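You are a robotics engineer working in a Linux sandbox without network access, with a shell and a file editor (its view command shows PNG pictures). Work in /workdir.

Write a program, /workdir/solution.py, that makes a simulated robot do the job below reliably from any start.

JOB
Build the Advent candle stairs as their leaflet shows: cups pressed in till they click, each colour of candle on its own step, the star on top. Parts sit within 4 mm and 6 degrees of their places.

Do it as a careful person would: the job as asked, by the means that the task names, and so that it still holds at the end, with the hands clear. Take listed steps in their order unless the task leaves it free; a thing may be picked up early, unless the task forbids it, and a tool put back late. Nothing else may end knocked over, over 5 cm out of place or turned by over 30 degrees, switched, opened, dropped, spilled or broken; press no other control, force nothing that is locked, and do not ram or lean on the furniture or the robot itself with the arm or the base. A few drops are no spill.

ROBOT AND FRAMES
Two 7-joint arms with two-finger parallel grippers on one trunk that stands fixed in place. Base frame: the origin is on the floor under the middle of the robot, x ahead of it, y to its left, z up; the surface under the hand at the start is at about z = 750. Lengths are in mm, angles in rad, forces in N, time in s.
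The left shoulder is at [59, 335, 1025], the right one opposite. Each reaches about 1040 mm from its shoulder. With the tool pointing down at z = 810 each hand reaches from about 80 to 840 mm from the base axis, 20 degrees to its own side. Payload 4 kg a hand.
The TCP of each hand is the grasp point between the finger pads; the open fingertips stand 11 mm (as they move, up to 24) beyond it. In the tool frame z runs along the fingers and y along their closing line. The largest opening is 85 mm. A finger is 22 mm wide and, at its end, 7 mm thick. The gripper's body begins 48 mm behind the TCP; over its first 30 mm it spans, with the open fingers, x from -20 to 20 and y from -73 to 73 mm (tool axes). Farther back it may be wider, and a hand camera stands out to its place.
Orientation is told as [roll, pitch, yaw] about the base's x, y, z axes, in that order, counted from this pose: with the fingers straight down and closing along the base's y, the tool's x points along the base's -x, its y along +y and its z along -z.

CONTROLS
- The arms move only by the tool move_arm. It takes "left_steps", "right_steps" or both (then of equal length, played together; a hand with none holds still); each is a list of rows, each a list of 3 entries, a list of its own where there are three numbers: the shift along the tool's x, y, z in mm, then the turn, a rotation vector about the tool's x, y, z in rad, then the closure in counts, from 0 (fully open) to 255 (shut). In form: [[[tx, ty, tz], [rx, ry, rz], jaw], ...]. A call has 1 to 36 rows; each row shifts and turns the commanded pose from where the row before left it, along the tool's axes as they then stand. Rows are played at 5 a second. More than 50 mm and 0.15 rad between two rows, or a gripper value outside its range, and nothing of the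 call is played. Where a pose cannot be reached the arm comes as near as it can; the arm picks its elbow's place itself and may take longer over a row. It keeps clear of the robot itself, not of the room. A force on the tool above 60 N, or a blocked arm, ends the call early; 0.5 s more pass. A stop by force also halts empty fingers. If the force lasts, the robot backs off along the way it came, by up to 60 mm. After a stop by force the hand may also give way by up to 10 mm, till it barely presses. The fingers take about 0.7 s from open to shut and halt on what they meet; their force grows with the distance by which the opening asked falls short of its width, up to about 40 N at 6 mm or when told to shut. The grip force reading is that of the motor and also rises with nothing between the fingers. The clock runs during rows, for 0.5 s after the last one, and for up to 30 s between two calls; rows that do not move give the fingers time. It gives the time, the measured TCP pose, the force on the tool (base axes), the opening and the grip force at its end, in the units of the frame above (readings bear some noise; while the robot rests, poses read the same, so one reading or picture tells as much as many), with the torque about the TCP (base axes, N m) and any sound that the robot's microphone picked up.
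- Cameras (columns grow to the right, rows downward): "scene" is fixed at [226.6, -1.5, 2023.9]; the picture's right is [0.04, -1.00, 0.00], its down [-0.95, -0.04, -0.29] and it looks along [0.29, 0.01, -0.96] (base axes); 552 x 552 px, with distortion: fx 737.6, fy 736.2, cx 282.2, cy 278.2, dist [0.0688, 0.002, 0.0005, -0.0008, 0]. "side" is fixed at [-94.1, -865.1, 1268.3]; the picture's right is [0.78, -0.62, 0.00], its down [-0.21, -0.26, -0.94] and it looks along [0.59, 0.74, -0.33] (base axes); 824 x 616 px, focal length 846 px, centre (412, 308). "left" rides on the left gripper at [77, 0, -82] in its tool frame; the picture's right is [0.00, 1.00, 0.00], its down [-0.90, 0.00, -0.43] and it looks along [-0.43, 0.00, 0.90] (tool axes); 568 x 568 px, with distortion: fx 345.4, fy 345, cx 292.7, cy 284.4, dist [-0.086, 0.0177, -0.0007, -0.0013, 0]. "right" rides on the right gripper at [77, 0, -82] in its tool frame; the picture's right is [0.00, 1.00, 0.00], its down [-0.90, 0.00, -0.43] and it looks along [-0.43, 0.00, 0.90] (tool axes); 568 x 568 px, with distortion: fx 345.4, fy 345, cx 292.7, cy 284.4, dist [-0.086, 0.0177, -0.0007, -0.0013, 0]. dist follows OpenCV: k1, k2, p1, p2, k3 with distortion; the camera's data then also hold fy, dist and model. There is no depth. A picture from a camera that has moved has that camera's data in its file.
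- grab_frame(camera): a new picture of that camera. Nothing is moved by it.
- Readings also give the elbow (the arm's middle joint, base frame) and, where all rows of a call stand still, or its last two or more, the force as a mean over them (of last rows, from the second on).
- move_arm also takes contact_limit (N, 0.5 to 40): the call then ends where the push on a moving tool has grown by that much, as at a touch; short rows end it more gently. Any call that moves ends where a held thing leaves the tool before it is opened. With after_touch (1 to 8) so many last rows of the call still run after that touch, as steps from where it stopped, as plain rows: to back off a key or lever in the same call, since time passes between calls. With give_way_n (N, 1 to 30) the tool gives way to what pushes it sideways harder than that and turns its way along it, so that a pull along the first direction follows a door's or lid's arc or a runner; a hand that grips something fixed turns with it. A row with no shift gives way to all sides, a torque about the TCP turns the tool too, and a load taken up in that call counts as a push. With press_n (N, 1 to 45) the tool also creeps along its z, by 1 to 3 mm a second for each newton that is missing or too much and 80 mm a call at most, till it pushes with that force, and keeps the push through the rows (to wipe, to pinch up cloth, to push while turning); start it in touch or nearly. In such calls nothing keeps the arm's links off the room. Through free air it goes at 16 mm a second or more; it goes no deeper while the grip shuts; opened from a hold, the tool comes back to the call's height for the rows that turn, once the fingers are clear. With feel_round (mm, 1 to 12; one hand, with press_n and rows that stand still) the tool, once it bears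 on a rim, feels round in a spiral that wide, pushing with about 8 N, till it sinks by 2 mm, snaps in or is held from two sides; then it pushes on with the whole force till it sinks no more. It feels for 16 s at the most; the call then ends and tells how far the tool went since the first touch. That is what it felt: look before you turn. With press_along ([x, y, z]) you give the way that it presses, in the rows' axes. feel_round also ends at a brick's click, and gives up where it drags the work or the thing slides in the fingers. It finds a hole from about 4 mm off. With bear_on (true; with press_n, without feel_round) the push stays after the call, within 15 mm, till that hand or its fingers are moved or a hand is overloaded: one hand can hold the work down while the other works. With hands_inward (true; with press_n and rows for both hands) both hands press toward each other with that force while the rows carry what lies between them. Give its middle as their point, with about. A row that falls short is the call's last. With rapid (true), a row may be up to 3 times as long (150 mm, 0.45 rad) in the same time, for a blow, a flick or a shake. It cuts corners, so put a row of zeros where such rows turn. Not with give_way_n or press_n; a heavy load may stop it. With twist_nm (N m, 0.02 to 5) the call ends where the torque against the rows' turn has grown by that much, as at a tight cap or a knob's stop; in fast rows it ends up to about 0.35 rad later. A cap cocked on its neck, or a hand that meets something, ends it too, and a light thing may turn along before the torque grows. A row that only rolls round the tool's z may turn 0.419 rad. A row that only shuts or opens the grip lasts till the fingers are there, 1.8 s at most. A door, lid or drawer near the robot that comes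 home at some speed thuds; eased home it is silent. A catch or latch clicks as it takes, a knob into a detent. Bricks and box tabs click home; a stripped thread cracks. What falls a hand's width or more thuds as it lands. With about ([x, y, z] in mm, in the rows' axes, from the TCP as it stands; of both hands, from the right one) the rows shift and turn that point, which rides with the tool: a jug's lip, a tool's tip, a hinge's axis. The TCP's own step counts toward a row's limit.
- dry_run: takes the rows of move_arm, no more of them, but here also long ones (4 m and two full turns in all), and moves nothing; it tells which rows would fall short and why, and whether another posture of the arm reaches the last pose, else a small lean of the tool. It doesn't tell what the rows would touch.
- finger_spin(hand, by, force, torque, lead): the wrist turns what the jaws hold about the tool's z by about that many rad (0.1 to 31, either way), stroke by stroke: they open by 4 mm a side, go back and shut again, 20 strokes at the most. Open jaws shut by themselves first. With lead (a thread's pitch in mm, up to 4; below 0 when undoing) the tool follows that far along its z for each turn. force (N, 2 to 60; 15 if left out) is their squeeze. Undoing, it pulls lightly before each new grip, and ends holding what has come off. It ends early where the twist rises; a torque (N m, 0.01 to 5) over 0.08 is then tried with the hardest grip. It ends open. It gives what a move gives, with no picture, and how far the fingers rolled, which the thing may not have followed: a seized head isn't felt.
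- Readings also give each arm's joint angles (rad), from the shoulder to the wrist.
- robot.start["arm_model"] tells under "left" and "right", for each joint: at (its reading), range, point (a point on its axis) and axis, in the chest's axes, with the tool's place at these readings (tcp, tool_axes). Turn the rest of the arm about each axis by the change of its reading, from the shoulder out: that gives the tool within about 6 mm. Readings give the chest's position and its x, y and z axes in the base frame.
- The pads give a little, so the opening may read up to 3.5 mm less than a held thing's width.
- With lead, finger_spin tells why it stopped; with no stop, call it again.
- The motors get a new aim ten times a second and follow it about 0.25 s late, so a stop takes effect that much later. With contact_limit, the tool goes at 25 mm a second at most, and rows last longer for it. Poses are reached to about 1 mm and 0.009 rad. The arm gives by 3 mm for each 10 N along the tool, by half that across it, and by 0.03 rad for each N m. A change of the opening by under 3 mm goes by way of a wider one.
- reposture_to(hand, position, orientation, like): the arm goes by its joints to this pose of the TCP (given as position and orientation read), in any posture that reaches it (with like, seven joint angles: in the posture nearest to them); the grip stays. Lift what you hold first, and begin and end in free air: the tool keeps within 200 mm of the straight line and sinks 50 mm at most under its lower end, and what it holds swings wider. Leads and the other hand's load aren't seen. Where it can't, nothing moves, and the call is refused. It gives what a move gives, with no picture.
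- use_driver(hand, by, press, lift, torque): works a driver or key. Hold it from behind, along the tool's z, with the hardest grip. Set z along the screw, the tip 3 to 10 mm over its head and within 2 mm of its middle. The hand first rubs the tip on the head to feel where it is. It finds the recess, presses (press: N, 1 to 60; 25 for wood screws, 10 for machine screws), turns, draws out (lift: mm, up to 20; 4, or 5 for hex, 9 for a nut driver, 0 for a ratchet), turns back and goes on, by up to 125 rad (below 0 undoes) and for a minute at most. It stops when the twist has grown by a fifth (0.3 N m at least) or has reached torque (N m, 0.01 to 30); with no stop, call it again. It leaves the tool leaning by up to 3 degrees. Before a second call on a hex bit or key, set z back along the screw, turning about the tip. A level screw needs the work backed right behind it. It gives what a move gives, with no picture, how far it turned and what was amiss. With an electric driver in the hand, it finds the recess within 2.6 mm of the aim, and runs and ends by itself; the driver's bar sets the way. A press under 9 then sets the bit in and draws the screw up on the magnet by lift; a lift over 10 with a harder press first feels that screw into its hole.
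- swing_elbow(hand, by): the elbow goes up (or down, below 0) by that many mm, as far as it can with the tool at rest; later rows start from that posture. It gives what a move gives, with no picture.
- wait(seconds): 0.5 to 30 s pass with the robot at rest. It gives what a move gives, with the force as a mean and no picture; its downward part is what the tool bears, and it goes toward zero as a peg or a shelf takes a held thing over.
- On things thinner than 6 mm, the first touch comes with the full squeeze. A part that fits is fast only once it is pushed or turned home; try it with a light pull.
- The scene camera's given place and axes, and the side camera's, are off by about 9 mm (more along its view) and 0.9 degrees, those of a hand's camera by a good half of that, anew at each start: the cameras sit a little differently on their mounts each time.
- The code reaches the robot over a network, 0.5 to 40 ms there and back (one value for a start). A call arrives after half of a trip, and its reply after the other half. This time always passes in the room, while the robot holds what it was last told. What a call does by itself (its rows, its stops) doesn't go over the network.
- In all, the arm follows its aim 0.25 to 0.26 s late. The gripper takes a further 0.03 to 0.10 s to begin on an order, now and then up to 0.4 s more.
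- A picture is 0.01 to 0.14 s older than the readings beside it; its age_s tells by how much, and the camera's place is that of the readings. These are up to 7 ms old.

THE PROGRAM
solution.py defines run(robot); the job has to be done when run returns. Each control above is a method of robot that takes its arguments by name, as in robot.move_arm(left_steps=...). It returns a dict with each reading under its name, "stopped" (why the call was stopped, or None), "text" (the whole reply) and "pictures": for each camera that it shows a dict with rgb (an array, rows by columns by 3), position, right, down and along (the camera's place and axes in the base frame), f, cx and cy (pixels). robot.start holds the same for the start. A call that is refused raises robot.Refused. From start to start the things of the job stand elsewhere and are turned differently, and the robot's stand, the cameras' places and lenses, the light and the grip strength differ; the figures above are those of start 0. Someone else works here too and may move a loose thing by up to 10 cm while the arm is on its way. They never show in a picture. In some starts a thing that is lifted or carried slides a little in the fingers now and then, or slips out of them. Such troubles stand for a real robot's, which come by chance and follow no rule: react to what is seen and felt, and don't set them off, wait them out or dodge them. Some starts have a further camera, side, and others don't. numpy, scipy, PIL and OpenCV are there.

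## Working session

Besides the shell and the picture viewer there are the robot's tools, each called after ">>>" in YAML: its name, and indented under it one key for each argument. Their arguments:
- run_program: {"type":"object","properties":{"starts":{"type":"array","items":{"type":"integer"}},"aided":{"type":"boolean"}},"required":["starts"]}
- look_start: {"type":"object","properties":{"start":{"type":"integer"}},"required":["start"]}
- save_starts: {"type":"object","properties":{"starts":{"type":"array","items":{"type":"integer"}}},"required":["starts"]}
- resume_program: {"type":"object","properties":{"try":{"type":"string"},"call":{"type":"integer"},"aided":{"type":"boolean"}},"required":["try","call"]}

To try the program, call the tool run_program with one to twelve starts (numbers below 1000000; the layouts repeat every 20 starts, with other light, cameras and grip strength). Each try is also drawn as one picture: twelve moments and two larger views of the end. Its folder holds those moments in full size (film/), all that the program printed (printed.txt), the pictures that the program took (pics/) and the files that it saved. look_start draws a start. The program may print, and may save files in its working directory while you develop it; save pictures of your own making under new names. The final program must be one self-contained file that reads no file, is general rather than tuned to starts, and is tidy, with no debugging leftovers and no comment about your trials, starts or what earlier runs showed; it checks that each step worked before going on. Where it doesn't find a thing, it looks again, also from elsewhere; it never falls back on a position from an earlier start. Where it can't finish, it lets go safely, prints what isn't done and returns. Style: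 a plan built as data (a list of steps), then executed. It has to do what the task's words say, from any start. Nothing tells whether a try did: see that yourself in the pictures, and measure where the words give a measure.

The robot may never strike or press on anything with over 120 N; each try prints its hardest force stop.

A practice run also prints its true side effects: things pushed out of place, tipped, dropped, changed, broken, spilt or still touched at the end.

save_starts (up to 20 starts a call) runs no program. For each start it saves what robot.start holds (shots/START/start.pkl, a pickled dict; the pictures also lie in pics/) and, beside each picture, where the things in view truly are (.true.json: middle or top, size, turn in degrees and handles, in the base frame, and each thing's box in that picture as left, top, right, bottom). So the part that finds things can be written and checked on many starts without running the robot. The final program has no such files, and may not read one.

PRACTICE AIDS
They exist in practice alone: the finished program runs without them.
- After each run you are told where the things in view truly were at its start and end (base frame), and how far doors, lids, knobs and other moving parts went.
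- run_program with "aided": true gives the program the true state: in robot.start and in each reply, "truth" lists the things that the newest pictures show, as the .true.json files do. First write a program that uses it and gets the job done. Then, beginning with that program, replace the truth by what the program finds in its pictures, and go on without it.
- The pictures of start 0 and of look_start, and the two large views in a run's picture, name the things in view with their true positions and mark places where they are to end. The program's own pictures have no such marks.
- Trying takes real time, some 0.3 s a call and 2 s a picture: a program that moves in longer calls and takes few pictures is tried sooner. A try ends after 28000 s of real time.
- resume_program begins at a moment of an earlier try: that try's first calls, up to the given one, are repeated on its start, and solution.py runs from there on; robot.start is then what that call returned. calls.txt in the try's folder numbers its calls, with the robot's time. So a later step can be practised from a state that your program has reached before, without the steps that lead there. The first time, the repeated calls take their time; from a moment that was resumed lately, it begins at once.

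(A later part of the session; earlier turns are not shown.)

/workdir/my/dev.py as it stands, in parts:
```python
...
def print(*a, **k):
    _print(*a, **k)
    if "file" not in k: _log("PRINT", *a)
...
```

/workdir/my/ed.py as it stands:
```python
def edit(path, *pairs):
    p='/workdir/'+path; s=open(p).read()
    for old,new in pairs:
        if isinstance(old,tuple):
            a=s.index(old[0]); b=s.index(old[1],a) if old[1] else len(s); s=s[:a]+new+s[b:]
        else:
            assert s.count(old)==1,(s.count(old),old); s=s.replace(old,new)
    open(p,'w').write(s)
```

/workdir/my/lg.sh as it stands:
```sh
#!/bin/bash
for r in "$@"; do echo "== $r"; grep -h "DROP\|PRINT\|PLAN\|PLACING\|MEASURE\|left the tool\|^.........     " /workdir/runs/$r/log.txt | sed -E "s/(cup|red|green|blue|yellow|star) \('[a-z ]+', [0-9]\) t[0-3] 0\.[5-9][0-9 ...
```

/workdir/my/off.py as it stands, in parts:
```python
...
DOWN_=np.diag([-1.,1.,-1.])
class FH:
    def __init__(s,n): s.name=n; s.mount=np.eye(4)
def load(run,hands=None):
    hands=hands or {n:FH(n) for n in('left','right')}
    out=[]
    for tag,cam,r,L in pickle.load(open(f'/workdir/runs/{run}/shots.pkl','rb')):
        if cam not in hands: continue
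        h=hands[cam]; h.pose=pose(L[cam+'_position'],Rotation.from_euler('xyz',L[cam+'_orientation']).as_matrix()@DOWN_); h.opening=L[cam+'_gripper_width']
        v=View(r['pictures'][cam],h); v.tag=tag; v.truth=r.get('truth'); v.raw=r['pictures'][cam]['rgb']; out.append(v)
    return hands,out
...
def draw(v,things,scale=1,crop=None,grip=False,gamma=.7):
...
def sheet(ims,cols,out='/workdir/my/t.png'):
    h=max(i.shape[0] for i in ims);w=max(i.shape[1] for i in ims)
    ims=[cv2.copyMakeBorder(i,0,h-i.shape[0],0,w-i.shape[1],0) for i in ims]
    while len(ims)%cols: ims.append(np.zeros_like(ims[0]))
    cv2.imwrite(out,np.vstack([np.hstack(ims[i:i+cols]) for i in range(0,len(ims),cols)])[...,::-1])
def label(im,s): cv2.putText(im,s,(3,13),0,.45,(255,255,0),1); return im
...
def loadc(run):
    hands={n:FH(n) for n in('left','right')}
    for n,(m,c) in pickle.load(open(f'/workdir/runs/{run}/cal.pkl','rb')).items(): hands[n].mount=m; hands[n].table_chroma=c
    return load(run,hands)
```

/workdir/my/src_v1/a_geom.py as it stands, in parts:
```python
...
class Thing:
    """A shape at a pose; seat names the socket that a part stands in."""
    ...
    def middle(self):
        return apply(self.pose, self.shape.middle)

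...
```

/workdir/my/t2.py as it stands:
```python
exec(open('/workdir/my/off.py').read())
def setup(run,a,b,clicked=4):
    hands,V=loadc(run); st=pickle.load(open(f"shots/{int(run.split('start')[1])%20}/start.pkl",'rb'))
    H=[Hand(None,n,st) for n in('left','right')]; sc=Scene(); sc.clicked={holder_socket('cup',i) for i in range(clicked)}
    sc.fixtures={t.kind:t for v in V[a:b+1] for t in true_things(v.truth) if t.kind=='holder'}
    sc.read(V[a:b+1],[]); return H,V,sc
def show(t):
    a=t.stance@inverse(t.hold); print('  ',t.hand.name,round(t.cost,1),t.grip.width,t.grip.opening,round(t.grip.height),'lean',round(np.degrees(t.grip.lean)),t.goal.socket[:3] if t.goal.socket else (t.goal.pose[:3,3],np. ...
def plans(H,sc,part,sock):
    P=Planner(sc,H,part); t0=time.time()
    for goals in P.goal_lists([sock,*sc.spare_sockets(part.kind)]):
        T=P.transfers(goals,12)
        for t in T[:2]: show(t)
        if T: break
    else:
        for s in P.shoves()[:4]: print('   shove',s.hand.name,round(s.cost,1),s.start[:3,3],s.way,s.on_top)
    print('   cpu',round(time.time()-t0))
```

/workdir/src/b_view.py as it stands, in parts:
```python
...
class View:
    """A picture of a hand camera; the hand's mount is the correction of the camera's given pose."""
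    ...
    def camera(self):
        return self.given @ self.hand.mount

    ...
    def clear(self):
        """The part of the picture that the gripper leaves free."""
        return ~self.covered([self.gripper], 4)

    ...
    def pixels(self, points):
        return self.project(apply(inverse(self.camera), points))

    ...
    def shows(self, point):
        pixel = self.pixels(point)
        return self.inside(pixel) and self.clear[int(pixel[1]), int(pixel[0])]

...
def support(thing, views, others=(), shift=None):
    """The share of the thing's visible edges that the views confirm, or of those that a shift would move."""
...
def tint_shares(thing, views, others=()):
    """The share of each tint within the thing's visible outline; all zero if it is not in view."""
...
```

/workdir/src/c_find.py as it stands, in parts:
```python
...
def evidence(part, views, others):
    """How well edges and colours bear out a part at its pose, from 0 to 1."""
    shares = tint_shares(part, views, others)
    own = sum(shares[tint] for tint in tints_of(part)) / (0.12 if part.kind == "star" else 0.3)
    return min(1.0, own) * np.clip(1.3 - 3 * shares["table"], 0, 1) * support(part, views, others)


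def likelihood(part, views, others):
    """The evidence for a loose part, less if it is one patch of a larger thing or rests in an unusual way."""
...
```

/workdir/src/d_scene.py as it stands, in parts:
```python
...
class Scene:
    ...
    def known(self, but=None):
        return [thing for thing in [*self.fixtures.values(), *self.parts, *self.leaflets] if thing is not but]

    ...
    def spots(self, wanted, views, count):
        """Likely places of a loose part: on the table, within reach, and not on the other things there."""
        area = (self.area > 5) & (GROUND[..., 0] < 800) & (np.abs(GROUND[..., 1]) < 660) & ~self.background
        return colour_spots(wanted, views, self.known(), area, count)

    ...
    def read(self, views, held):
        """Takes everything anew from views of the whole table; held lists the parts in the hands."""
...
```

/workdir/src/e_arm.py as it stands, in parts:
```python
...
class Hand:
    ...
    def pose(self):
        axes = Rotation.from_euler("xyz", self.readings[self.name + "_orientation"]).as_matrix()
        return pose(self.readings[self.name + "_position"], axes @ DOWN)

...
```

>>> run_program:
  starts: [63,66,74,64,80,81,85,89]
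  aided: true

```text
start 63: the program ran to its end; ended at 981 s after 512 calls; force stops 0; side effects: none; picture: runs/014_start63/film.png
truly, at the start (base frame, mm): stepped holder middle [483.0, 88.0, 786.0], turned -84.0 degrees; advent candle middle [367.0, 273.0, 808.0], turned 98.0 degrees; advent candle middle [484.0, -127.0, 808.0], turned 96.0 degrees; advent candle middle [313.0, 265.0, 808.0], turned 98.0 degrees; advent candle middle [421.0, 281.0, 808.0], turned 98.0 degrees; wooden star middle [404.0, -135.0, 808.0], turned -84.0 degrees; candle cup middle [290.0, 135.0, 768.0], turned -20.0 degrees; candle cup middle [466.0, -261.0, 768.0], turned -25.0 degrees; candle cup middle [584.0, -66.0, 768.0], turned 171.0 degrees; candle cup middle [569.0, 73.0, 768.0], turned -15.0 degrees; star block middle [444.0, -131.0, 765.0], turned -84.0 degrees; candle block middle [367.0, 273.0, 765.0], turned -82.0 degrees; cup block middle [360.0, 70.0, 761.0], turned -90.0 degrees; red tape gun middle [459.0, 537.0, 779.0], turned 5.0 degrees; mould seal middle [490.0, -340.0, 770.0], turned 90.0 degrees; seal rest middle [490.0, -340.0, 761.0], turned 90.0 degrees
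truly, at the end (base frame, mm): stepped holder middle [483.0, 87.0, 786.0], turned -84.0 degrees; advent candle middle [472.0, 182.0, 828.0], turned 102.0 degrees; advent candle middle [478.0, 134.0, 840.0], turned 96.0 degrees; advent candle middle [483.0, 86.0, 852.0], turned 156.0 degrees; advent candle middle [488.0, 39.0, 864.0], turned 97.0 degrees; wooden star middle [493.0, -9.0, 850.0], turned 96.0 degrees; candle cup middle [472.0, 182.0, 780.0], turned -27.0 degrees; candle cup middle [488.0, 39.0, 816.0], turned -17.0 degrees; candle cup middle [483.0, 87.0, 804.0], turned -171.0 degrees; candle cup middle [477.0, 135.0, 792.0], turned -84.0 degrees; wick pin middle [529.0, -629.0, 807.0], turned 90.0 degrees; upper mould half middle [370.0, -500.0, 774.0], turned 90.0 degrees; red tape gun middle [459.0, 537.0, 779.0], turned 5.0 degrees; pin block middle [530.0, -630.0, 767.0], turned -90.0 degrees; lower mould half middle [390.0, -380.0, 770.0], turned 90.0 degrees; mould seal middle [490.0, -340.0, 770.0], turned 90.0 degrees
truly, parts that move: brown carton right wall turns from 90 (shut) to 0 (open) degrees: 2 at the start, 2 to 2 on the way, 2 at the end; brown carton back wall turns from 90 (shut) to 0 (open) degrees: 178 at the start, 178 to 178 on the way, 178 at the end; brown carton right bottom flap turns from 90 (shut) to 0 (open) degrees: -0 at the start, -0 to -0 on the way, -0 at the end; brown carton back bottom flap turns from 90 (shut) to 0 (open) degrees: 0 at the start, 0 to 0 on the way, 0 at the end
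cup on step 3: the cup is not where it was seen
red candle on step 1: the candle has slipped out of the left hand
star on step 5: the star has slipped out of the right hand
The candle stairs are built.

start 66: the program ran to its end; ended at 688 s after 401 calls; force stops 0; side effects: none; picture: runs/014_start66/film.png
truly, at the start (base frame, mm): stepped holder middle [477.0, -14.0, 786.0], turned -93.0 degrees; advent candle middle [380.0, 221.0, 808.0], turned 72.0 degrees; advent candle middle [458.0, -296.0, 808.0], turned 71.0 degrees; advent candle middle [328.0, 238.0, 808.0], turned 72.0 degrees; advent candle middle [433.0, 204.0, 808.0], turned 72.0 degrees; wooden star middle [382.0, -270.0, 808.0], turned -109.0 degrees; candle cup middle [267.0, -186.0, 768.0], turned -91.0 degrees; candle cup middle [388.0, 124.0, 768.0], turned 142.0 degrees; candle cup middle [396.0, -12.0, 768.0], turned 99.0 degrees; candle cup middle [496.0, -190.0, 768.0], turned -175.0 degrees; star block middle [420.0, -283.0, 765.0], turned -109.0 degrees; mould seal middle [440.0, -440.0, 770.0], turned 90.0 degrees; seal rest middle [440.0, -440.0, 761.0], turned 90.0 degrees; candle block middle [380.0, 221.0, 765.0], turned -108.0 degrees; lower mould half middle [340.0, -480.0, 770.0], turned 90.0 degrees; cup block middle [310.0, -30.0, 761.0], turned -90.0 degrees
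truly, at the end (base frame, mm): stepped holder middle [477.0, -14.0, 786.0], turned -93.0 degrees; advent candle middle [482.0, 82.0, 828.0], turned 72.0 degrees; advent candle middle [479.0, 34.0, 840.0], turned 67.0 degrees; advent candle middle [477.0, -14.0, 852.0], turned 88.0 degrees; advent candle middle [474.0, -62.0, 864.0], turned 85.0 degrees; wooden star middle [472.0, -110.0, 850.0], turned 87.0 degrees; candle cup middle [474.0, -62.0, 816.0], turned -79.0 degrees; candle cup middle [482.0, 82.0, 780.0], turned 141.0 degrees; candle cup middle [479.0, 34.0, 792.0], turned 65.0 degrees; candle cup middle [477.0, -14.0, 804.0], turned -179.0 degrees; wick pin middle [480.0, -729.0, 807.0], turned 90.0 degrees; upper mould half middle [320.0, -600.0, 774.0], turned 90.0 degrees; brown carton back wall middle [390.0, 670.0, 761.0], turned to 178.0 degrees (shut 90.0, open 0.0); brown carton right wall middle [390.0, 640.0, 754.0], turned to 2.0 degrees (shut 90.0, open 0.0); lower mould half middle [340.0, -480.0, 770.0], turned 90.0 degrees; brown carton right bottom flap middle [310.0, 640.0, 754.0], turned to -0.0 degrees (shut 90.0, open 0.0)
truly, parts that move: brown carton back wall turns from 90 (shut) to 0 (open) degrees: 178 at the start, 178 to 178 on the way, 178 at the end; brown carton right wall turns from 90 (shut) to 0 (open) degrees: 2 at the start, 2 to 2 on the way, 2 at the end; brown carton right bottom flap turns from 90 (shut) to 0 (open) degrees: -0 at the start, -0 to -0 on the way, -0 at the end; brown carton back bottom flap turns from 90 (shut) to 0 (open) degrees: 0 at the start, 0 to 0 on the way, 0 at the end
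yellow candle on step 2: the candle has slipped out of the right hand
star on step 5: the star has slipped out of the right hand
The candle stairs are built.

start 74: the program ran to its end; ended at 2419 s after 1037 calls; force stops 0; side effects: cs star is still touched; picture: runs/014_start74/film.png
truly, at the start (base frame, mm): stepped holder middle [544.0, 39.0, 786.0], turned 113.0 degrees; advent candle middle [464.0, 246.0, 808.0], turned 71.0 degrees; advent candle middle [519.0, -211.0, 808.0], turned 94.0 degrees; advent candle middle [412.0, 264.0, 808.0], turned 71.0 degrees; advent candle middle [516.0, 228.0, 808.0], turned 71.0 degrees; wooden star middle [439.0, -216.0, 808.0], turned -86.0 degrees; candle cup middle [356.0, -129.0, 768.0], turned 120.0 degrees; candle cup middle [419.0, -120.0, 768.0], turned -4.0 degrees; candle cup middle [545.0, -122.0, 768.0], turned 4.0 degrees; candle cup middle [478.0, -136.0, 768.0], turned 92.0 degrees; candle block middle [464.0, 246.0, 765.0], turned -109.0 degrees; star block middle [479.0, -214.0, 765.0], turned -86.0 degrees; cup block middle [410.0, 20.0, 761.0], turned -90.0 degrees; mould seal middle [540.0, -390.0, 770.0], turned 90.0 degrees; lower mould half middle [440.0, -430.0, 770.0], turned 90.0 degrees; seal rest middle [540.0, -390.0, 761.0], turned 90.0 degrees
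truly, at the end (base frame, mm): stepped holder middle [544.0, 39.0, 786.0], turned 113.0 degrees; advent candle middle [581.0, -50.0, 828.0], turned 45.0 degrees; advent candle middle [562.0, -6.0, 840.0], turned 98.0 degrees; advent candle middle [543.0, 39.0, 852.0], turned -142.0 degrees; advent candle middle [525.0, 82.0, 864.0], turned 68.0 degrees; wooden star middle [463.0, -7.0, 764.0], turned -11.0 degrees; candle cup middle [525.0, 83.0, 816.0], turned 92.0 degrees; candle cup middle [544.0, 39.0, 804.0], turned 4.0 degrees; candle cup middle [581.0, -50.0, 780.0], turned -4.0 degrees; candle cup middle [562.0, -6.0, 792.0], turned 113.0 degrees; cup block middle [408.0, 20.0, 761.0], turned -91.0 degrees; star block middle [479.0, -214.0, 765.0], turned -87.0 degrees; candle block middle [464.0, 246.0, 765.0], turned -109.0 degrees; candle stairs leaflet middle [794.0, 32.0, 883.0], turned -82.0 degrees; upper mould half middle [420.0, -550.0, 774.0], turned 90.0 degrees; wick pin middle [580.0, -679.0, 807.0], turned 90.0 degrees
truly, parts that move: brown carton right bottom flap turns from 90 (shut) to 0 (open) degrees: -0 at the start, -0 to -0 on the way, -0 at the end; brown carton back bottom flap turns from 90 (shut) to 0 (open) degrees: 0 at the start, 0 to 0 on the way, 0 at the end; brown carton right wall turns from 90 (shut) to 0 (open) degrees: 2 at the start, 2 to 2 on the way, 2 at the end; brown carton back wall turns from 90 (shut) to 0 (open) degrees: 178 at the start, 178 to 178 on the way, 178 at the end; brown carton right top flap turns from 90 (shut) to 0 (open) degrees: -0 at the start, -0 to -0 on the way, -0 at the end
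green candle on step 3: the candle has slipped out of the left hand
star on step 5: the star has slipped out of the left hand
star on step 5: the hand met something on its way to the star
on.py", line 1955, in _cap
    if j.count.count(step) > 7: raise RuntimeError('too many surveys')
                                ^^^^^^^^^^^^^^^^^^^^^^^^^^^^^^^^^^^^^^
RuntimeError: too many surveys

start 64: the program ran to its end; ended at 976 s after 515 calls; force stops 0; side effects: none; picture: runs/014_start64/film.png
truly, at the start (base frame, mm): stepped holder middle [524.0, -3.0, 786.0], turned -118.0 degrees; advent candle middle [350.0, 186.0, 808.0], turned 90.0 degrees; advent candle middle [587.0, -271.0, 808.0], turned 123.0 degrees; advent candle middle [295.0, 186.0, 808.0], turned 90.0 degrees; advent candle middle [405.0, 186.0, 808.0], turned 90.0 degrees; wooden star middle [520.0, -315.0, 808.0], turned -57.0 degrees; candle cup middle [460.0, 299.0, 768.0], turned -54.0 degrees; candle cup middle [304.0, -299.0, 768.0], turned 118.0 degrees; candle cup middle [294.0, -69.0, 768.0], turned -44.0 degrees; candle cup middle [341.0, -221.0, 768.0], turned 170.0 degrees; cup block middle [360.0, -30.0, 761.0], turned -90.0 degrees; candle block middle [350.0, 186.0, 765.0], turned -90.0 degrees; star block middle [554.0, -293.0, 765.0], turned -57.0 degrees; mould seal middle [490.0, -440.0, 770.0], turned 90.0 degrees; red tape gun middle [458.0, 437.0, 779.0], turned 5.0 degrees; seal rest middle [490.0, -440.0, 761.0], turned 90.0 degrees
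truly, at the end (base frame, mm): stepped holder middle [525.0, -3.0, 786.0], turned -118.0 degrees; advent candle middle [571.0, 81.0, 828.0], turned 92.0 degrees; advent candle middle [547.0, 39.0, 840.0], turned 122.0 degrees; advent candle middle [524.0, -4.0, 852.0], turned 76.0 degrees; advent candle middle [502.0, -46.0, 864.0], turned 91.0 degrees; wooden star middle [479.0, -88.0, 850.0], turned 62.0 degrees; candle cup middle [570.0, 81.0, 780.0], turned -52.0 degrees; candle cup middle [502.0, -46.0, 816.0], turned 31.0 degrees; candle cup middle [548.0, 39.0, 792.0], turned 22.0 degrees; candle cup middle [525.0, -3.0, 804.0], turned 171.0 degrees; upper mould half middle [370.0, -600.0, 774.0], turned 90.0 degrees; wick pin middle [530.0, -729.0, 807.0], turned 90.0 degrees; brown carton back bottom flap middle [356.0, 670.0, 761.0], turned to 0.0 degrees (shut 90.0, open 0.0); lower mould half middle [390.0, -480.0, 770.0], turned 90.0 degrees; brown carton right bottom flap middle [360.0, 640.0, 754.0], turned to -0.0 degrees (shut 90.0, open 0.0); brown carton back wall middle [440.0, 670.0, 761.0], turned to 178.0 degrees (shut 90.0, open 0.0)
truly, parts that move: brown carton back bottom flap turns from 90 (shut) to 0 (open) degrees: 0 at the start, 0 to 0 on the way, 0 at the end; brown carton right bottom flap turns from 90 (shut) to 0 (open) degrees: -0 at the start, -0 to -0 on the way, -0 at the end; brown carton back wall turns from 90 (shut) to 0 (open) degrees: 178 at the start, 178 to 178 on the way, 178 at the end; brown carton right wall turns from 90 (shut) to 0 (open) degrees: 2 at the start, 2 to 2 on the way, 2 at the end; brown carton right top flap turns from 90 (shut) to 0 (open) degrees: -0 at the start, -0 to -0 on the way, -0 at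 the end; brown carton back top flap turns from 90 (shut) to 0 (open) degrees: 0 at the start, 0 to 0 on the way, 0 at the end
blue candle on step 4: the candle has slipped out of the left hand
star on step 5: the star has slipped out of the right hand
The candle stairs are built.

start 80: the program ran to its end; ended at 2417 s after 999 calls; force stops 0; side effects: none; picture: runs/014_start80/film.png
truly, at the start (base frame, mm): stepped holder middle [611.0, -47.0, 786.0], turned -87.0 degrees; advent candle middle [581.0, 240.0, 808.0], turned 73.0 degrees; advent candle middle [674.0, -251.0, 808.0], turned 97.0 degrees; advent candle middle [528.0, 256.0, 808.0], turned 73.0 degrees; advent candle middle [633.0, 224.0, 808.0], turned 73.0 degrees; wooden star middle [594.0, -261.0, 808.0], turned -83.0 degrees; candle cup middle [659.0, 132.0, 768.0], turned -110.0 degrees; candle cup middle [431.0, 216.0, 768.0], turned -176.0 degrees; candle cup middle [399.0, -35.0, 768.0], turned -101.0 degrees; candle cup middle [464.0, -234.0, 768.0], turned -142.0 degrees; candle block middle [581.0, 240.0, 765.0], turned -107.0 degrees; cup block middle [460.0, -30.0, 761.0], turned -90.0 degrees; red tape gun middle [558.0, 437.0, 779.0], turned 5.0 degrees; star block middle [634.0, -256.0, 765.0], turned -83.0 degrees; lower mould half middle [490.0, -480.0, 770.0], turned 90.0 degrees; mould seal middle [590.0, -440.0, 770.0], turned 90.0 degrees
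truly, at the end (base frame, mm): stepped holder middle [611.0, -47.0, 786.0], turned -87.0 degrees; advent candle middle [607.0, 49.0, 828.0], turned 78.0 degrees; advent candle middle [610.0, 1.0, 840.0], turned 117.0 degrees; advent candle middle [611.0, -47.0, 852.0], turned 78.0 degrees; advent candle middle [614.0, -95.0, 864.0], turned 62.0 degrees; wooden star middle [515.0, -105.0, 771.0], turned 63.0 degrees; candle cup middle [609.0, 1.0, 792.0], turned -121.0 degrees; candle cup middle [607.0, 49.0, 780.0], turned -174.0 degrees; candle cup middle [611.0, -47.0, 804.0], turned -24.0 degrees; candle cup middle [614.0, -95.0, 816.0], turned -139.0 degrees; cup block middle [460.0, -30.0, 761.0], turned -90.0 degrees; star block middle [634.0, -256.0, 765.0], turned -83.0 degrees; candle stairs leaflet middle [855.0, -92.0, 883.0], turned -99.0 degrees; candle block middle [581.0, 240.0, 765.0], turned -107.0 degrees; upper mould half middle [470.0, -600.0, 774.0], turned 90.0 degrees; mould seal middle [590.0, -440.0, 770.0], turned 90.0 degrees
truly, parts that move: brown carton back bottom flap turns from 90 (shut) to 0 (open) degrees: 0 at the start, 0 to 0 on the way, 0 at the end; brown carton right bottom flap turns from 90 (shut) to 0 (open) degrees: -0 at the start, -0 to -0 on the way, -0 at the end; brown carton back wall turns from 90 (shut) to 0 (open) degrees: 178 at the start, 178 to 178 on the way, 178 at the end; brown carton right wall turns from 90 (shut) to 0 (open) degrees: 2 at the start, 2 to 2 on the way, 2 at the end; brown carton right top flap turns from 90 (shut) to 0 (open) degrees: -0 at the start, -0 to -0 on the way, -0 at the end; brown carton back top flap turns from 90 (shut) to 0 (open) degrees: 0 at the start, 0 to 0 on the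 way, 0 at the end
yellow candle on step 2: the candle has slipped out of the right hand
star on step 5: the star has slipped out of the right hand
star on step 5: the hand met something on its way to the star
star on step 5: the hand met something on its way to the star
star on step 5: the hand met something on its way to the star
star on step 5: the hand met something on its way to the star
star on step 5: the hand met something on its way to the star
star on step 5: the hand met something on its way to the star
on.py", line 1955, in _cap
    if j.count.count(step) > 7: raise RuntimeError('too many surveys')
                                ^^^^^^^^^^^^^^^^^^^^^^^^^^^^^^^^^^^^^^
RuntimeError: too many surveys

start 81: the program ran to its end; ended at 847 s after 469 calls; force stops 0; side effects: none; picture: runs/014_start81/film.png
truly, at the start (base frame, mm): stepped holder middle [618.0, 80.0, 786.0], turned 96.0 degrees; advent candle middle [493.0, 331.0, 808.0], turned 77.0 degrees; advent candle middle [618.0, -110.0, 808.0], turned 109.0 degrees; advent candle middle [439.0, 344.0, 808.0], turned 77.0 degrees; advent candle middle [546.0, 318.0, 808.0], turned 77.0 degrees; wooden star middle [542.0, -136.0, 808.0], turned -71.0 degrees; candle cup middle [372.0, -185.0, 768.0], turned -121.0 degrees; candle cup middle [344.0, 22.0, 768.0], turned -32.0 degrees; candle cup middle [512.0, 126.0, 768.0], turned -79.0 degrees; candle cup middle [538.0, -241.0, 768.0], turned 117.0 degrees; star block middle [580.0, -123.0, 765.0], turned -71.0 degrees; mould seal middle [540.0, -340.0, 770.0], turned 90.0 degrees; seal rest middle [540.0, -340.0, 761.0], turned 90.0 degrees; lower mould half middle [440.0, -380.0, 770.0], turned 90.0 degrees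; candle block middle [493.0, 331.0, 765.0], turned -103.0 degrees; cup block middle [410.0, 70.0, 761.0], turned -90.0 degrees
truly, at the end (base frame, mm): stepped holder middle [619.0, 80.0, 786.0], turned 97.0 degrees; advent candle middle [631.0, -16.0, 828.0], turned 82.0 degrees; advent candle middle [624.0, 32.0, 840.0], turned 127.0 degrees; advent candle middle [619.0, 79.0, 852.0], turned 82.0 degrees; advent candle middle [613.0, 127.0, 864.0], turned 66.0 degrees; wooden star middle [608.0, 175.0, 850.0], turned -83.0 degrees; candle cup middle [625.0, 32.0, 792.0], turned -175.0 degrees; candle cup middle [619.0, 80.0, 804.0], turned -100.0 degrees; candle cup middle [614.0, 128.0, 816.0], turned -82.0 degrees; candle cup middle [630.0, -16.0, 780.0], turned 136.0 degrees; wick pin middle [579.0, -629.0, 807.0], turned 90.0 degrees; upper mould half middle [420.0, -500.0, 774.0], turned 90.0 degrees; red tape gun middle [509.0, 537.0, 779.0], turned 5.0 degrees; brown carton right bottom flap middle [410.0, 740.0, 754.0], turned to -0.0 degrees (shut 90.0, open 0.0); brown carton back bottom flap middle [406.0, 770.0, 761.0], turned to 0.0 degrees (shut 90.0, open 0.0); pin block middle [580.0, -630.0, 767.0], turned -90.0 degrees
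truly, parts that move: brown carton right bottom flap turns from 90 (shut) to 0 (open) degrees: -0 at the start, -0 to -0 on the way, -0 at the end; brown carton back bottom flap turns from 90 (shut) to 0 (open) degrees: 0 at the start, 0 to 0 on the way, 0 at the end; brown carton right wall turns from 90 (shut) to 0 (open) degrees: 2 at the start, 2 to 2 on the way, 2 at the end; brown carton back wall turns from 90 (shut) to 0 (open) degrees: 178 at the start, 178 to 178 on the way, 178 at the end; brown carton right top flap turns from 90 (shut) to 0 (open) degrees: -0 at the start, -0 to -0 on the way, -0 at the end
cup on step 4: the cup is not where it was seen
blue candle on step 4: the candle has slipped out of the left hand
star on step 5: the star has slipped out of the left hand
The candle stairs are built.

start 85: the program ran to its end; ended at 2348 s after 988 calls; force stops 0; side effects: none; picture: runs/014_start85/film.png
truly, at the start (base frame, mm): stepped holder middle [472.0, 111.0, 786.0], turned -103.0 degrees; advent candle middle [437.0, 322.0, 808.0], turned 114.0 degrees; advent candle middle [489.0, -156.0, 808.0], turned 117.0 degrees; advent candle middle [387.0, 299.0, 808.0], turned 114.0 degrees; advent candle middle [487.0, 344.0, 808.0], turned 114.0 degrees; wooden star middle [418.0, -192.0, 808.0], turned -63.0 degrees; candle cup middle [361.0, -21.0, 768.0], turned 32.0 degrees; candle cup middle [293.0, -121.0, 768.0], turned -43.0 degrees; candle cup middle [451.0, -62.0, 768.0], turned 159.0 degrees; candle cup middle [378.0, 188.0, 768.0], turned -98.0 degrees; candle block middle [437.0, 322.0, 765.0], turned -66.0 degrees; candle stairs leaflet middle [673.0, 96.0, 883.0], turned -87.0 degrees; star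 block middle [454.0, -174.0, 765.0], turned -63.0 degrees; cup block middle [310.0, 70.0, 761.0], turned -90.0 degrees; mould seal middle [440.0, -340.0, 770.0], turned 90.0 degrees; seal rest middle [440.0, -340.0, 761.0], turned 90.0 degrees
truly, at the end (base frame, mm): stepped holder middle [472.0, 111.0, 786.0], turned -102.0 degrees; advent candle middle [492.0, 205.0, 828.0], turned 98.0 degrees; advent candle middle [482.0, 159.0, 840.0], turned 123.0 degrees; advent candle middle [471.0, 110.0, 852.0], turned 108.0 degrees; advent candle middle [461.0, 64.0, 864.0], turned 107.0 degrees; wooden star middle [486.0, -63.0, 794.0], turned -76.0 degrees; candle cup middle [482.0, 158.0, 792.0], turned 95.0 degrees; candle cup middle [462.0, 64.0, 816.0], turned -42.0 degrees; candle cup middle [472.0, 111.0, 804.0], turned 167.0 degrees; candle cup middle [492.0, 205.0, 780.0], turned -79.0 degrees; wick pin middle [480.0, -629.0, 807.0], turned 90.0 degrees; red tape gun middle [408.0, 537.0, 779.0], turned 5.0 degrees; upper mould half middle [320.0, -500.0, 774.0], turned 90.0 degrees; pin block middle [480.0, -630.0, 767.0], turned -90.0 degrees; brown carton right wall middle [390.0, 740.0, 754.0], turned to 2.0 degrees (shut 90.0, open 0.0); brown carton right bottom flap middle [310.0, 740.0, 754.0], turned to -0.0 degrees (shut 90.0, open 0.0)
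truly, parts that move: brown carton right wall turns from 90 (shut) to 0 (open) degrees: 2 at the start, 2 to 2 on the way, 2 at the end; brown carton right bottom flap turns from 90 (shut) to 0 (open) degrees: -0 at the start, -0 to -0 on the way, -0 at the end; brown carton back wall turns from 90 (shut) to 0 (open) degrees: 178 at the start, 178 to 178 on the way, 178 at the end; brown carton back bottom flap turns from 90 (shut) to 0 (open) degrees: 0 at the start, 0 to 0 on the way, 0 at the end; brown carton right top flap turns from 90 (shut) to 0 (open) degrees: -0 at the start, -0 to -0 on the way, -0 at the end; brown carton back top flap turns from 90 (shut) to 0 (open) degrees: 0 at the start, 0 to 0 on the way, 0 at the end
red candle on step 1: the candle has slipped out of the left hand
star on step 5: the star has slipped out of the right hand
star on step 5: what is needed for the star on step 5 is not in view
star on step 5: what is needed for the star on step 5 is not in view
star on step 5: what is needed for the star on step 5 is not in view
star on step 5: what is needed for the star on step 5 is not in view
star on step 5: what is needed for the star on step 5 is not in view
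star on step 5: what is needed for the star on step 5 is not in view
star on step 5: what is needed for the star on step 5 is not in view
on.py", line 1955, in _cap
    if j.count.count(step) > 7: raise RuntimeError('too many surveys')
                                ^^^^^^^^^^^^^^^^^^^^^^^^^^^^^^^^^^^^^^
RuntimeError: too many surveys

start 89: the program ran to its end; ended at 768 s after 441 calls; force stops 0; side effects: none; picture: runs/014_start89/film.png
truly, at the start (base frame, mm): stepped holder middle [470.0, -30.0, 786.0], turned -90.0 degrees; advent candle middle [473.0, 149.0, 808.0], turned 84.0 degrees; advent candle middle [414.0, -275.0, 808.0], turned 85.0 degrees; advent candle middle [418.0, 155.0, 808.0], turned 84.0 degrees; advent candle middle [528.0, 144.0, 808.0], turned 84.0 degrees; wooden star middle [334.0, -268.0, 808.0], turned -95.0 degrees; candle cup middle [330.0, -182.0, 768.0], turned -98.0 degrees; candle cup middle [541.0, -41.0, 768.0], turned 88.0 degrees; candle cup middle [382.0, 39.0, 768.0], turned -25.0 degrees; candle cup middle [272.0, 143.0, 768.0], turned -171.0 degrees; candle block middle [473.0, 149.0, 765.0], turned -96.0 degrees; star block middle [374.0, -271.0, 765.0], turned -95.0 degrees; mould seal middle [440.0, -440.0, 770.0], turned 90.0 degrees; seal rest middle [440.0, -440.0, 761.0], turned 90.0 degrees; candle stairs leaflet middle [690.0, -50.0, 883.0], turned -87.0 degrees; lower mould half middle [340.0, -480.0, 770.0], turned 90.0 degrees
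truly, at the end (base frame, mm): stepped holder middle [470.0, -30.0, 786.0], turned -90.0 degrees; advent candle middle [469.0, 66.0, 828.0], turned 75.0 degrees; advent candle middle [469.0, 18.0, 840.0], turned 101.0 degrees; advent candle middle [470.0, -30.0, 852.0], turned 87.0 degrees; advent candle middle [470.0, -78.0, 864.0], turned 75.0 degrees; wooden star middle [470.0, -126.0, 850.0], turned 90.0 degrees; candle cup middle [470.0, -78.0, 816.0], turned -93.0 degrees; candle cup middle [470.0, -30.0, 804.0], turned 13.0 degrees; candle cup middle [469.0, 18.0, 792.0], turned 45.0 degrees; candle cup middle [469.0, 66.0, 780.0], turned -168.0 degrees; wick pin middle [480.0, -729.0, 807.0], turned 90.0 degrees; upper mould half middle [320.0, -600.0, 774.0], turned 90.0 degrees; brown carton back wall middle [390.0, 670.0, 761.0], turned to 178.0 degrees (shut 90.0, open 0.0); brown carton right wall middle [390.0, 640.0, 754.0], turned to 2.0 degrees (shut 90.0, open 0.0); lower mould half middle [340.0, -480.0, 770.0], turned 90.0 degrees; brown carton right bottom flap middle [310.0, 640.0, 754.0], turned to -0.0 degrees (shut 90.0, open 0.0)
truly, parts that move: brown carton back wall turns from 90 (shut) to 0 (open) degrees: 178 at the start, 178 to 178 on the way, 178 at the end; brown carton right wall turns from 90 (shut) to 0 (open) degrees: 2 at the start, 2 to 2 on the way, 2 at the end; brown carton back bottom flap turns from 90 (shut) to 0 (open) degrees: 0 at the start, 0 to 0 on the way, 0 at the end; brown carton right bottom flap turns from 90 (shut) to 0 (open) degrees: -0 at the start, -0 to -0 on the way, -0 at the end; brown carton right top flap turns from 90 (shut) to 0 (open) degrees: -0 at the start, -0 to -0 on the way, -0 at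 the end
cup on step 2: the cup has slipped out of the left hand
green candle on step 3: the candle has slipped out of the left hand
star on step 5: the star has slipped out of the right hand
The candle stairs are built.
```

```bash
cd /workdir; for r in 74 80 85; do my/lg.sh 014_start$r | sed -n '/DROP star/,$p' | cut -c1-120 | grep -v "\^\^"; done; for r in 63 64 66 81 89; do my/lg.sh 014_start$r | grep "PLAN"| cut -c1-120; done
```

```text
[746] DROP star at [520 4 983] step 4/4
[944] PLAN none for star at [462 -10 764]
[992] PLAN shoved
[1181] PLAN none for star at [460 -10 765]
[1229] PLAN shoved
[1422] PLAN none for star at [459 -9 765]
[1463] ! the hand met something on its way to the star
[1657] PLAN none for star at [459 -9 765]
[1706] PLAN shoved
[1900] PLAN none for star at [464 -8 764]
[1950] PLAN shoved
[2136] PLAN none for star at [464 -9 764]
[2185] PLAN shoved
[2368] PLAN none for star at [463 -9 764]
[2419] PLAN shoved
[578] DROP star at [538 -66 983] step 7/9
[617] cup ('holder', 3) t0 0.49; 
[774] PLAN none for star at [522 -92 771]
[814] ! the hand met something on its way to the star
[848] cup ('holder', 3) t0 0.47; 
[1053] PLAN none for star at [521 -93 771]
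[1094] ! the hand met something on its way to the star
[1334] PLAN none for star at [521 -93 771]
[1377] ! the hand met something on its way to the star
[1417] cup ('holder', 3) t0 0.49; 
[1622] PLAN none for star at [521 -93 771]
[1662] ! the hand met something on its way to the star
[1696] cup ('holder', 3) t0 0.48; 
[1855] PLAN none for star at [521 -93 771]
[1897] ! the hand met something on its way to the star
[1934] cup ('holder', 3) t0 0.48; 
[2140] PLAN none for star at [520 -95 771]
[2181] ! the hand met something on its way to the star
[2218] cup ('holder', 3) t0 0.48; 
[2368] PLAN none for star at [519 -95 771]
[2417] PLAN shoved
[546] DROP star at [484 -65 982] step 3/4
[746] ! what is needed for the star on step 5 is not in view
[1023] ! what is needed for the star on step 5 is not in view
[1298] ! what is needed for the star on step 5 is not in view
[1521] ! what is needed for the star on step 5 is not in view
[1810] ! what is needed for the star on step 5 is not in view
[2096] ! what is needed for the star on step 5 is not in view
[2318] ! what is needed for the star on step 5 is not in view
[238] PLAN cup at [579 -161 766] tilt 47 -> H2 right cost 11 w26/44 h28 lean -15
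[751] PLAN star at [430 -191 773] tilt 113 -> [464 -252 756] right cost 46 w57/70 h67 lean -82
[854] PLAN star at [419 -252 756 ] tilt 90 -> H4 left cost 28 w35/48 h32 lean -45
[579] PLAN star at [413 -380 756 ] tilt 90 -> H4 left cost 28 w35/48 h32 lean -45
[279] PLAN cup at [511 215 766] tilt 47 -> H3 left cost 11 w26/44 h29 lean -22
[695] PLAN star at [630 -120 786 ] tilt 90 -> H4 right cost 42 w35/48 h32 lean 82
[192] PLAN cup at [373 34 766] tilt 47 -> H1 left cost 10 w26/44 h28 lean 15
[658] PLAN star at [255 -214 756 ] tilt 90 -> H4 left cost 28 w35/48 h32 lean -45
```

```bash
cd /workdir; cat > my/t.py <<'E'
exec(open('/workdir/my/off.py').read())
ims=[]
for run,c in (('014_start74',(462,-10,764)),('014_start80',(522,-92,771)),('014_start85',(486,-63,794))):
    hands,V=loadc(run); c=np.array(c,float)
    T=[(i,t) for i,v in enumerate(V) for t in v.truth if t['name']=='wooden star' and np.linalg.norm(t['centre']-c)<15 and v.shows(c)]
    print(run,len(V),T[0][0],T[0][1]['centre'],T[0][1]['tilt'])
    idx=sorted([i for i,t in T[:26]],key=lambda i:np.linalg.norm(V[i].camera[:3,3]-c))[:4]
    print(idx)
    for i in idx:
        v=V[i]; p=v.pixels(c).round(); h=int(85*345/np.linalg.norm(v.camera[:3,3]-c))
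        ims.append(label(cv2.resize(draw(v,[],1,(p[0]-h,p[1]-h,p[0]+h,p[1]+h)),(300,300),interpolation=cv2.INTER_CUBIC),f'{run} {i}'))
sheet(ims,4)
E
python3 my/t.py
```

```text
bash:  5841 Killed                     python3 my/t.py
```

View /workdir/my/t.png

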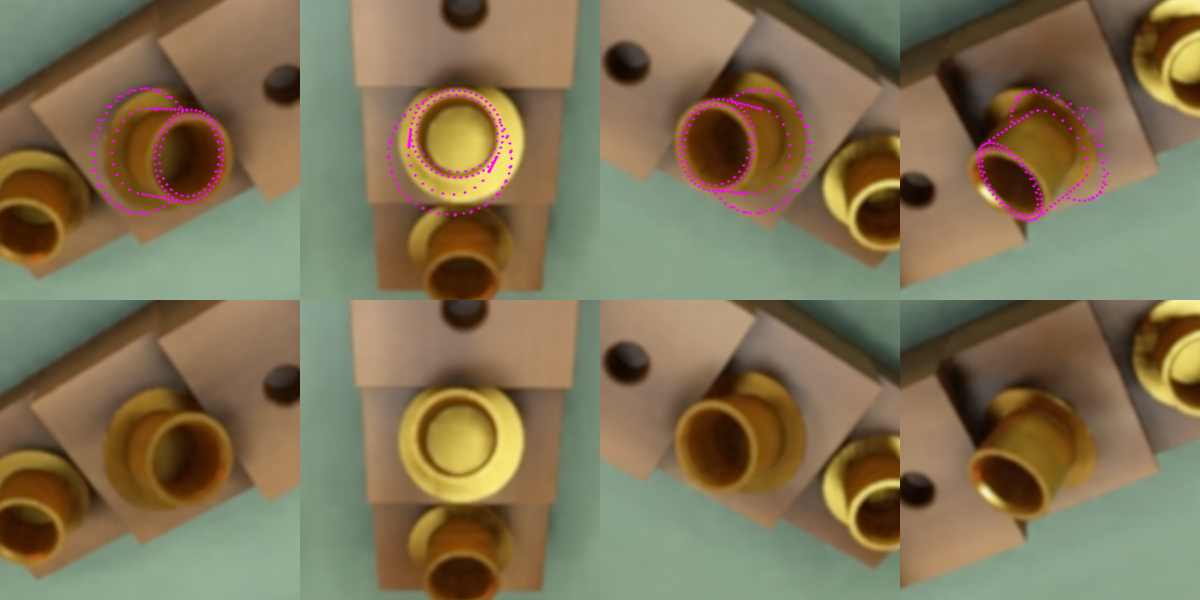

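```bash
cd /workdir; free -m | head -2; python3 - <<'E'
exec(open('/workdir/my/ed.py').read())
edit('my/off.py',(('def load(run','KIND='),'''class Lazy:
    def __init__(s,shots,hands): s.shots=shots; s.hands=hands; s.c={}
    def __len__(s): return len(s.shots)
    def __getitem__(s,i):
        if isinstance(i,slice): return [s[k] for k in range(*i.indices(len(s)))]
        if i not in s.c:
            tag,cam,r,L=s.shots[i]; h=s.hands[cam]
            h.pose=pose(L[cam+'_position'],Rotation.from_euler('xyz',L[cam+'_orientation']).as_matrix()@DOWN_); h.opening=L[cam+'_gripper_width']
            v=View(r['pictures'][cam],h); v.tag=tag; v.truth=r.get('truth'); v.raw=r['pictures'][cam]['rgb']
            if len(s.c)>40: s.c.clear()
            s.c[i]=v
        return s.c[i]
def load(run,hands=None):
    hands=hands or {n:FH(n) for n in('left','right')}
    return hands,Lazy(pickle.load(open(f'/workdir/runs/{run}/shots.pkl','rb')),hands)
'''))
E
python3 my/t.py
```

```text
               total        used        free      shared  buff/cache   available
Mem:            3987         240        3837          13          66        3746
014_start74 232 78 [462.0, -10.0, 765.0] 81
[92, 93, 94, 95]
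014_start80 234 65 [522.0, -93.0, 771.0] 73
[106, 105, 82, 107]
014_start85 231 64 [486.0, -63.0, 794.0] 0
[122, 75, 71, 117]
```

View /workdir/my/t.png

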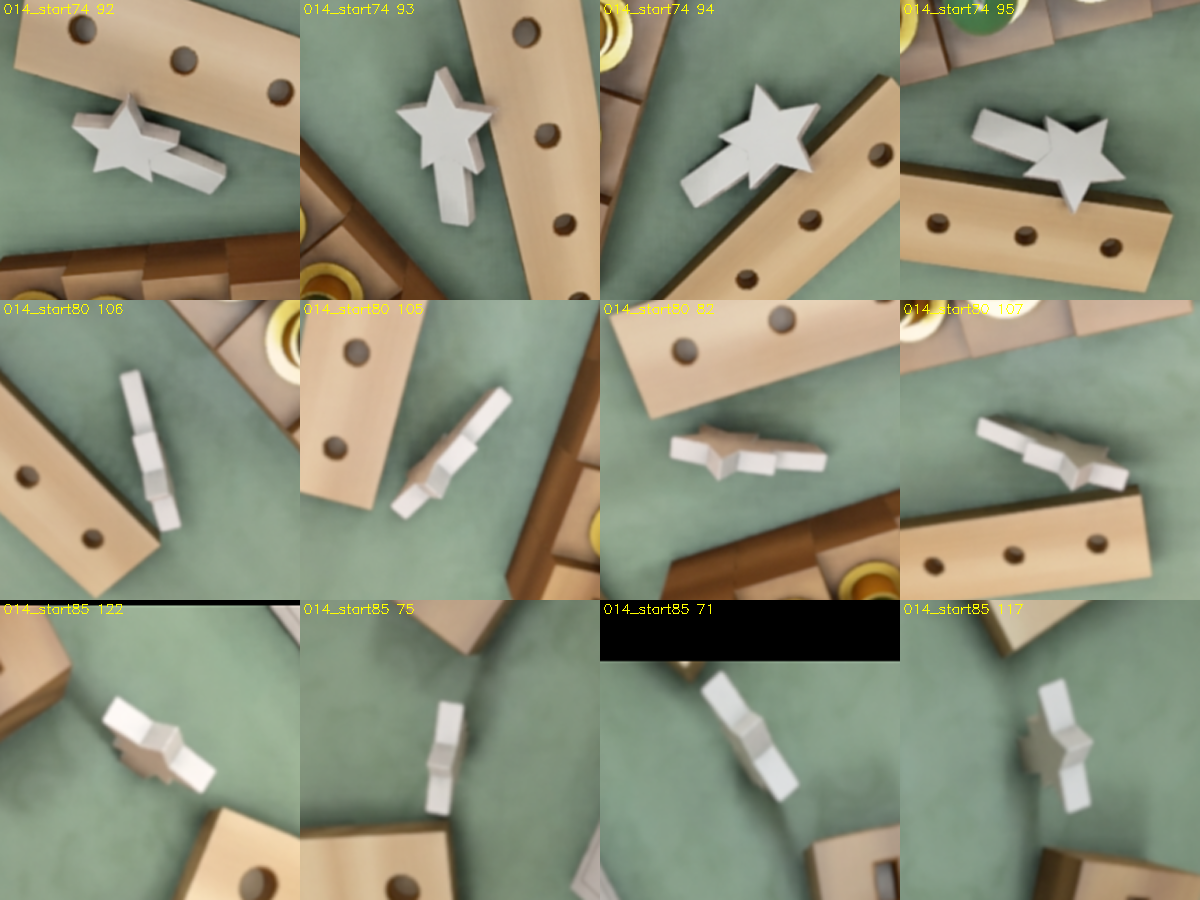

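```bash
cd /workdir; for r in 74 80 85; do grep "READ" runs/014_start$r/log.txt | awk '{print $1,$2,$3,$4,$5,$6,$7}' | sed -n '3,6p' | tr '\n' '|'; echo; done; cat > my/t.py <<'E'
exec(open('/workdir/my/t2.py').read())
w=Thing('star',pose()); ims=[]
for run,a,b,c in (('014_start85',64,77,(486,-63,794)),('014_start80',65,78,(522,-93,771))):
    H,V,sc=setup(run,a,b); c=np.array(c,float); vs=V[a:b+1]; known=[k for k in sc.known() if k.kind!='star']
    print(run,[(p.middle.round(),np.degrees(p.tilt).round()) for p in sc.parts if p.kind=='star'])
    S=sc.spots(w,vs,4); print(np.array(S))
    close=[v for v in V[b+1:b+14] if np.linalg.norm(v.tool[:2,3]-c[:2])<50]
    for s in [x for x in S if np.linalg.norm(x[:2]-c[:2])<40][:1]+[c]:
      for views in (vs,close):
        for f in (find_resting,find_leaning)[:1+(views is close)]:
          if views:
            p=f(w,s,views,known); print(s,len(views),f.__name__,p.middle,np.degrees(p.tilt).round(),'normal z',p.pose[2,1].round(2),round(likelihood(p,views,known),2),round(evidence(p,views,known),2),round(support(p,views,known),2),{k:round(float(x),2) for k,x in tint_shares(p,views,known).items() if x>.05})
E
python3 my/t.py
```

```text
[ 533.7] READ 6 views to #59|[ 616.5] READ 6 views to #65|[ 783.1] READ 6 views to #83|[ 844.0] READ 14 views to #91|
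[ 617.2] READ 6 views to #69|[ 678.2] READ 14 views to #77|[ 848.5] READ 6 views to #91|[ 909.6] READ 14 views to #99|
[ 584.5] READ 6 views to #68|[ 638.4] READ 14 views to #76|[ 806.8] READ 6 views to #90|[ 860.8] READ 14 views to #98|
014_start85 []
[[ 332. -388.  760.]
 [ 336. -500.  760.]
 [ 304. -488.  760.]
 [ 396.  508.  760.]]
[486. -63. 794.] 14 find_resting [485.73 -63.46 794.  ] 0.0 normal z 0.0 0.67 0.67 0.67 {'white': 0.66, 'wood': 0.31}
014_start80 []
[[ 488. -492.  774.]
 [ 468. -596.  802.]
 [ 476. -460.  802.]
 [ 524.  -88.  788.]]
[524. -88. 788.] 14 find_resting [ 515.64 -104.09  756.  ] 90.0 normal z 1.0 0.05 0.06 0.21 {'table': 0.33, 'white': 0.33, 'wood': 0.23, 'gold': 0.11}
[524. -88. 788.] 4 find_resting [524.68 -91.77 756.  ] 90.0 normal z 1.0 0.01 0.01 0.16 {'table': 0.41, 'white': 0.41, 'wood': 0.1, 'gold': 0.07}
[524. -88. 788.] 4 find_leaning [522.11 -92.85 771.43] 74.0 normal z -0.01 0.62 0.66 0.66 {'white': 0.75, 'wood': 0.14, 'gold': 0.07}
[522. -93. 771.] 14 find_resting [ 513.99 -104.84  756.  ] 90.0 normal z 1.0 0.06 0.07 0.22 {'table': 0.32, 'white': 0.31, 'wood': 0.24, 'gold': 0.12}
[522. -93. 771.] 4 find_resting [ 504.34 -105.13  756.  ] 90.0 normal z 1.0 0.03 0.04 0.18 {'table': 0.37, 'white': 0.28, 'wood': 0.21, 'gold': 0.14}
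[522. -93. 771.] 4 find_leaning [522.1  -92.86 771.44] 74.0 normal z -0.01 0.62 0.66 0.66 {'white': 0.75, 'wood': 0.14, 'gold': 0.07}
```

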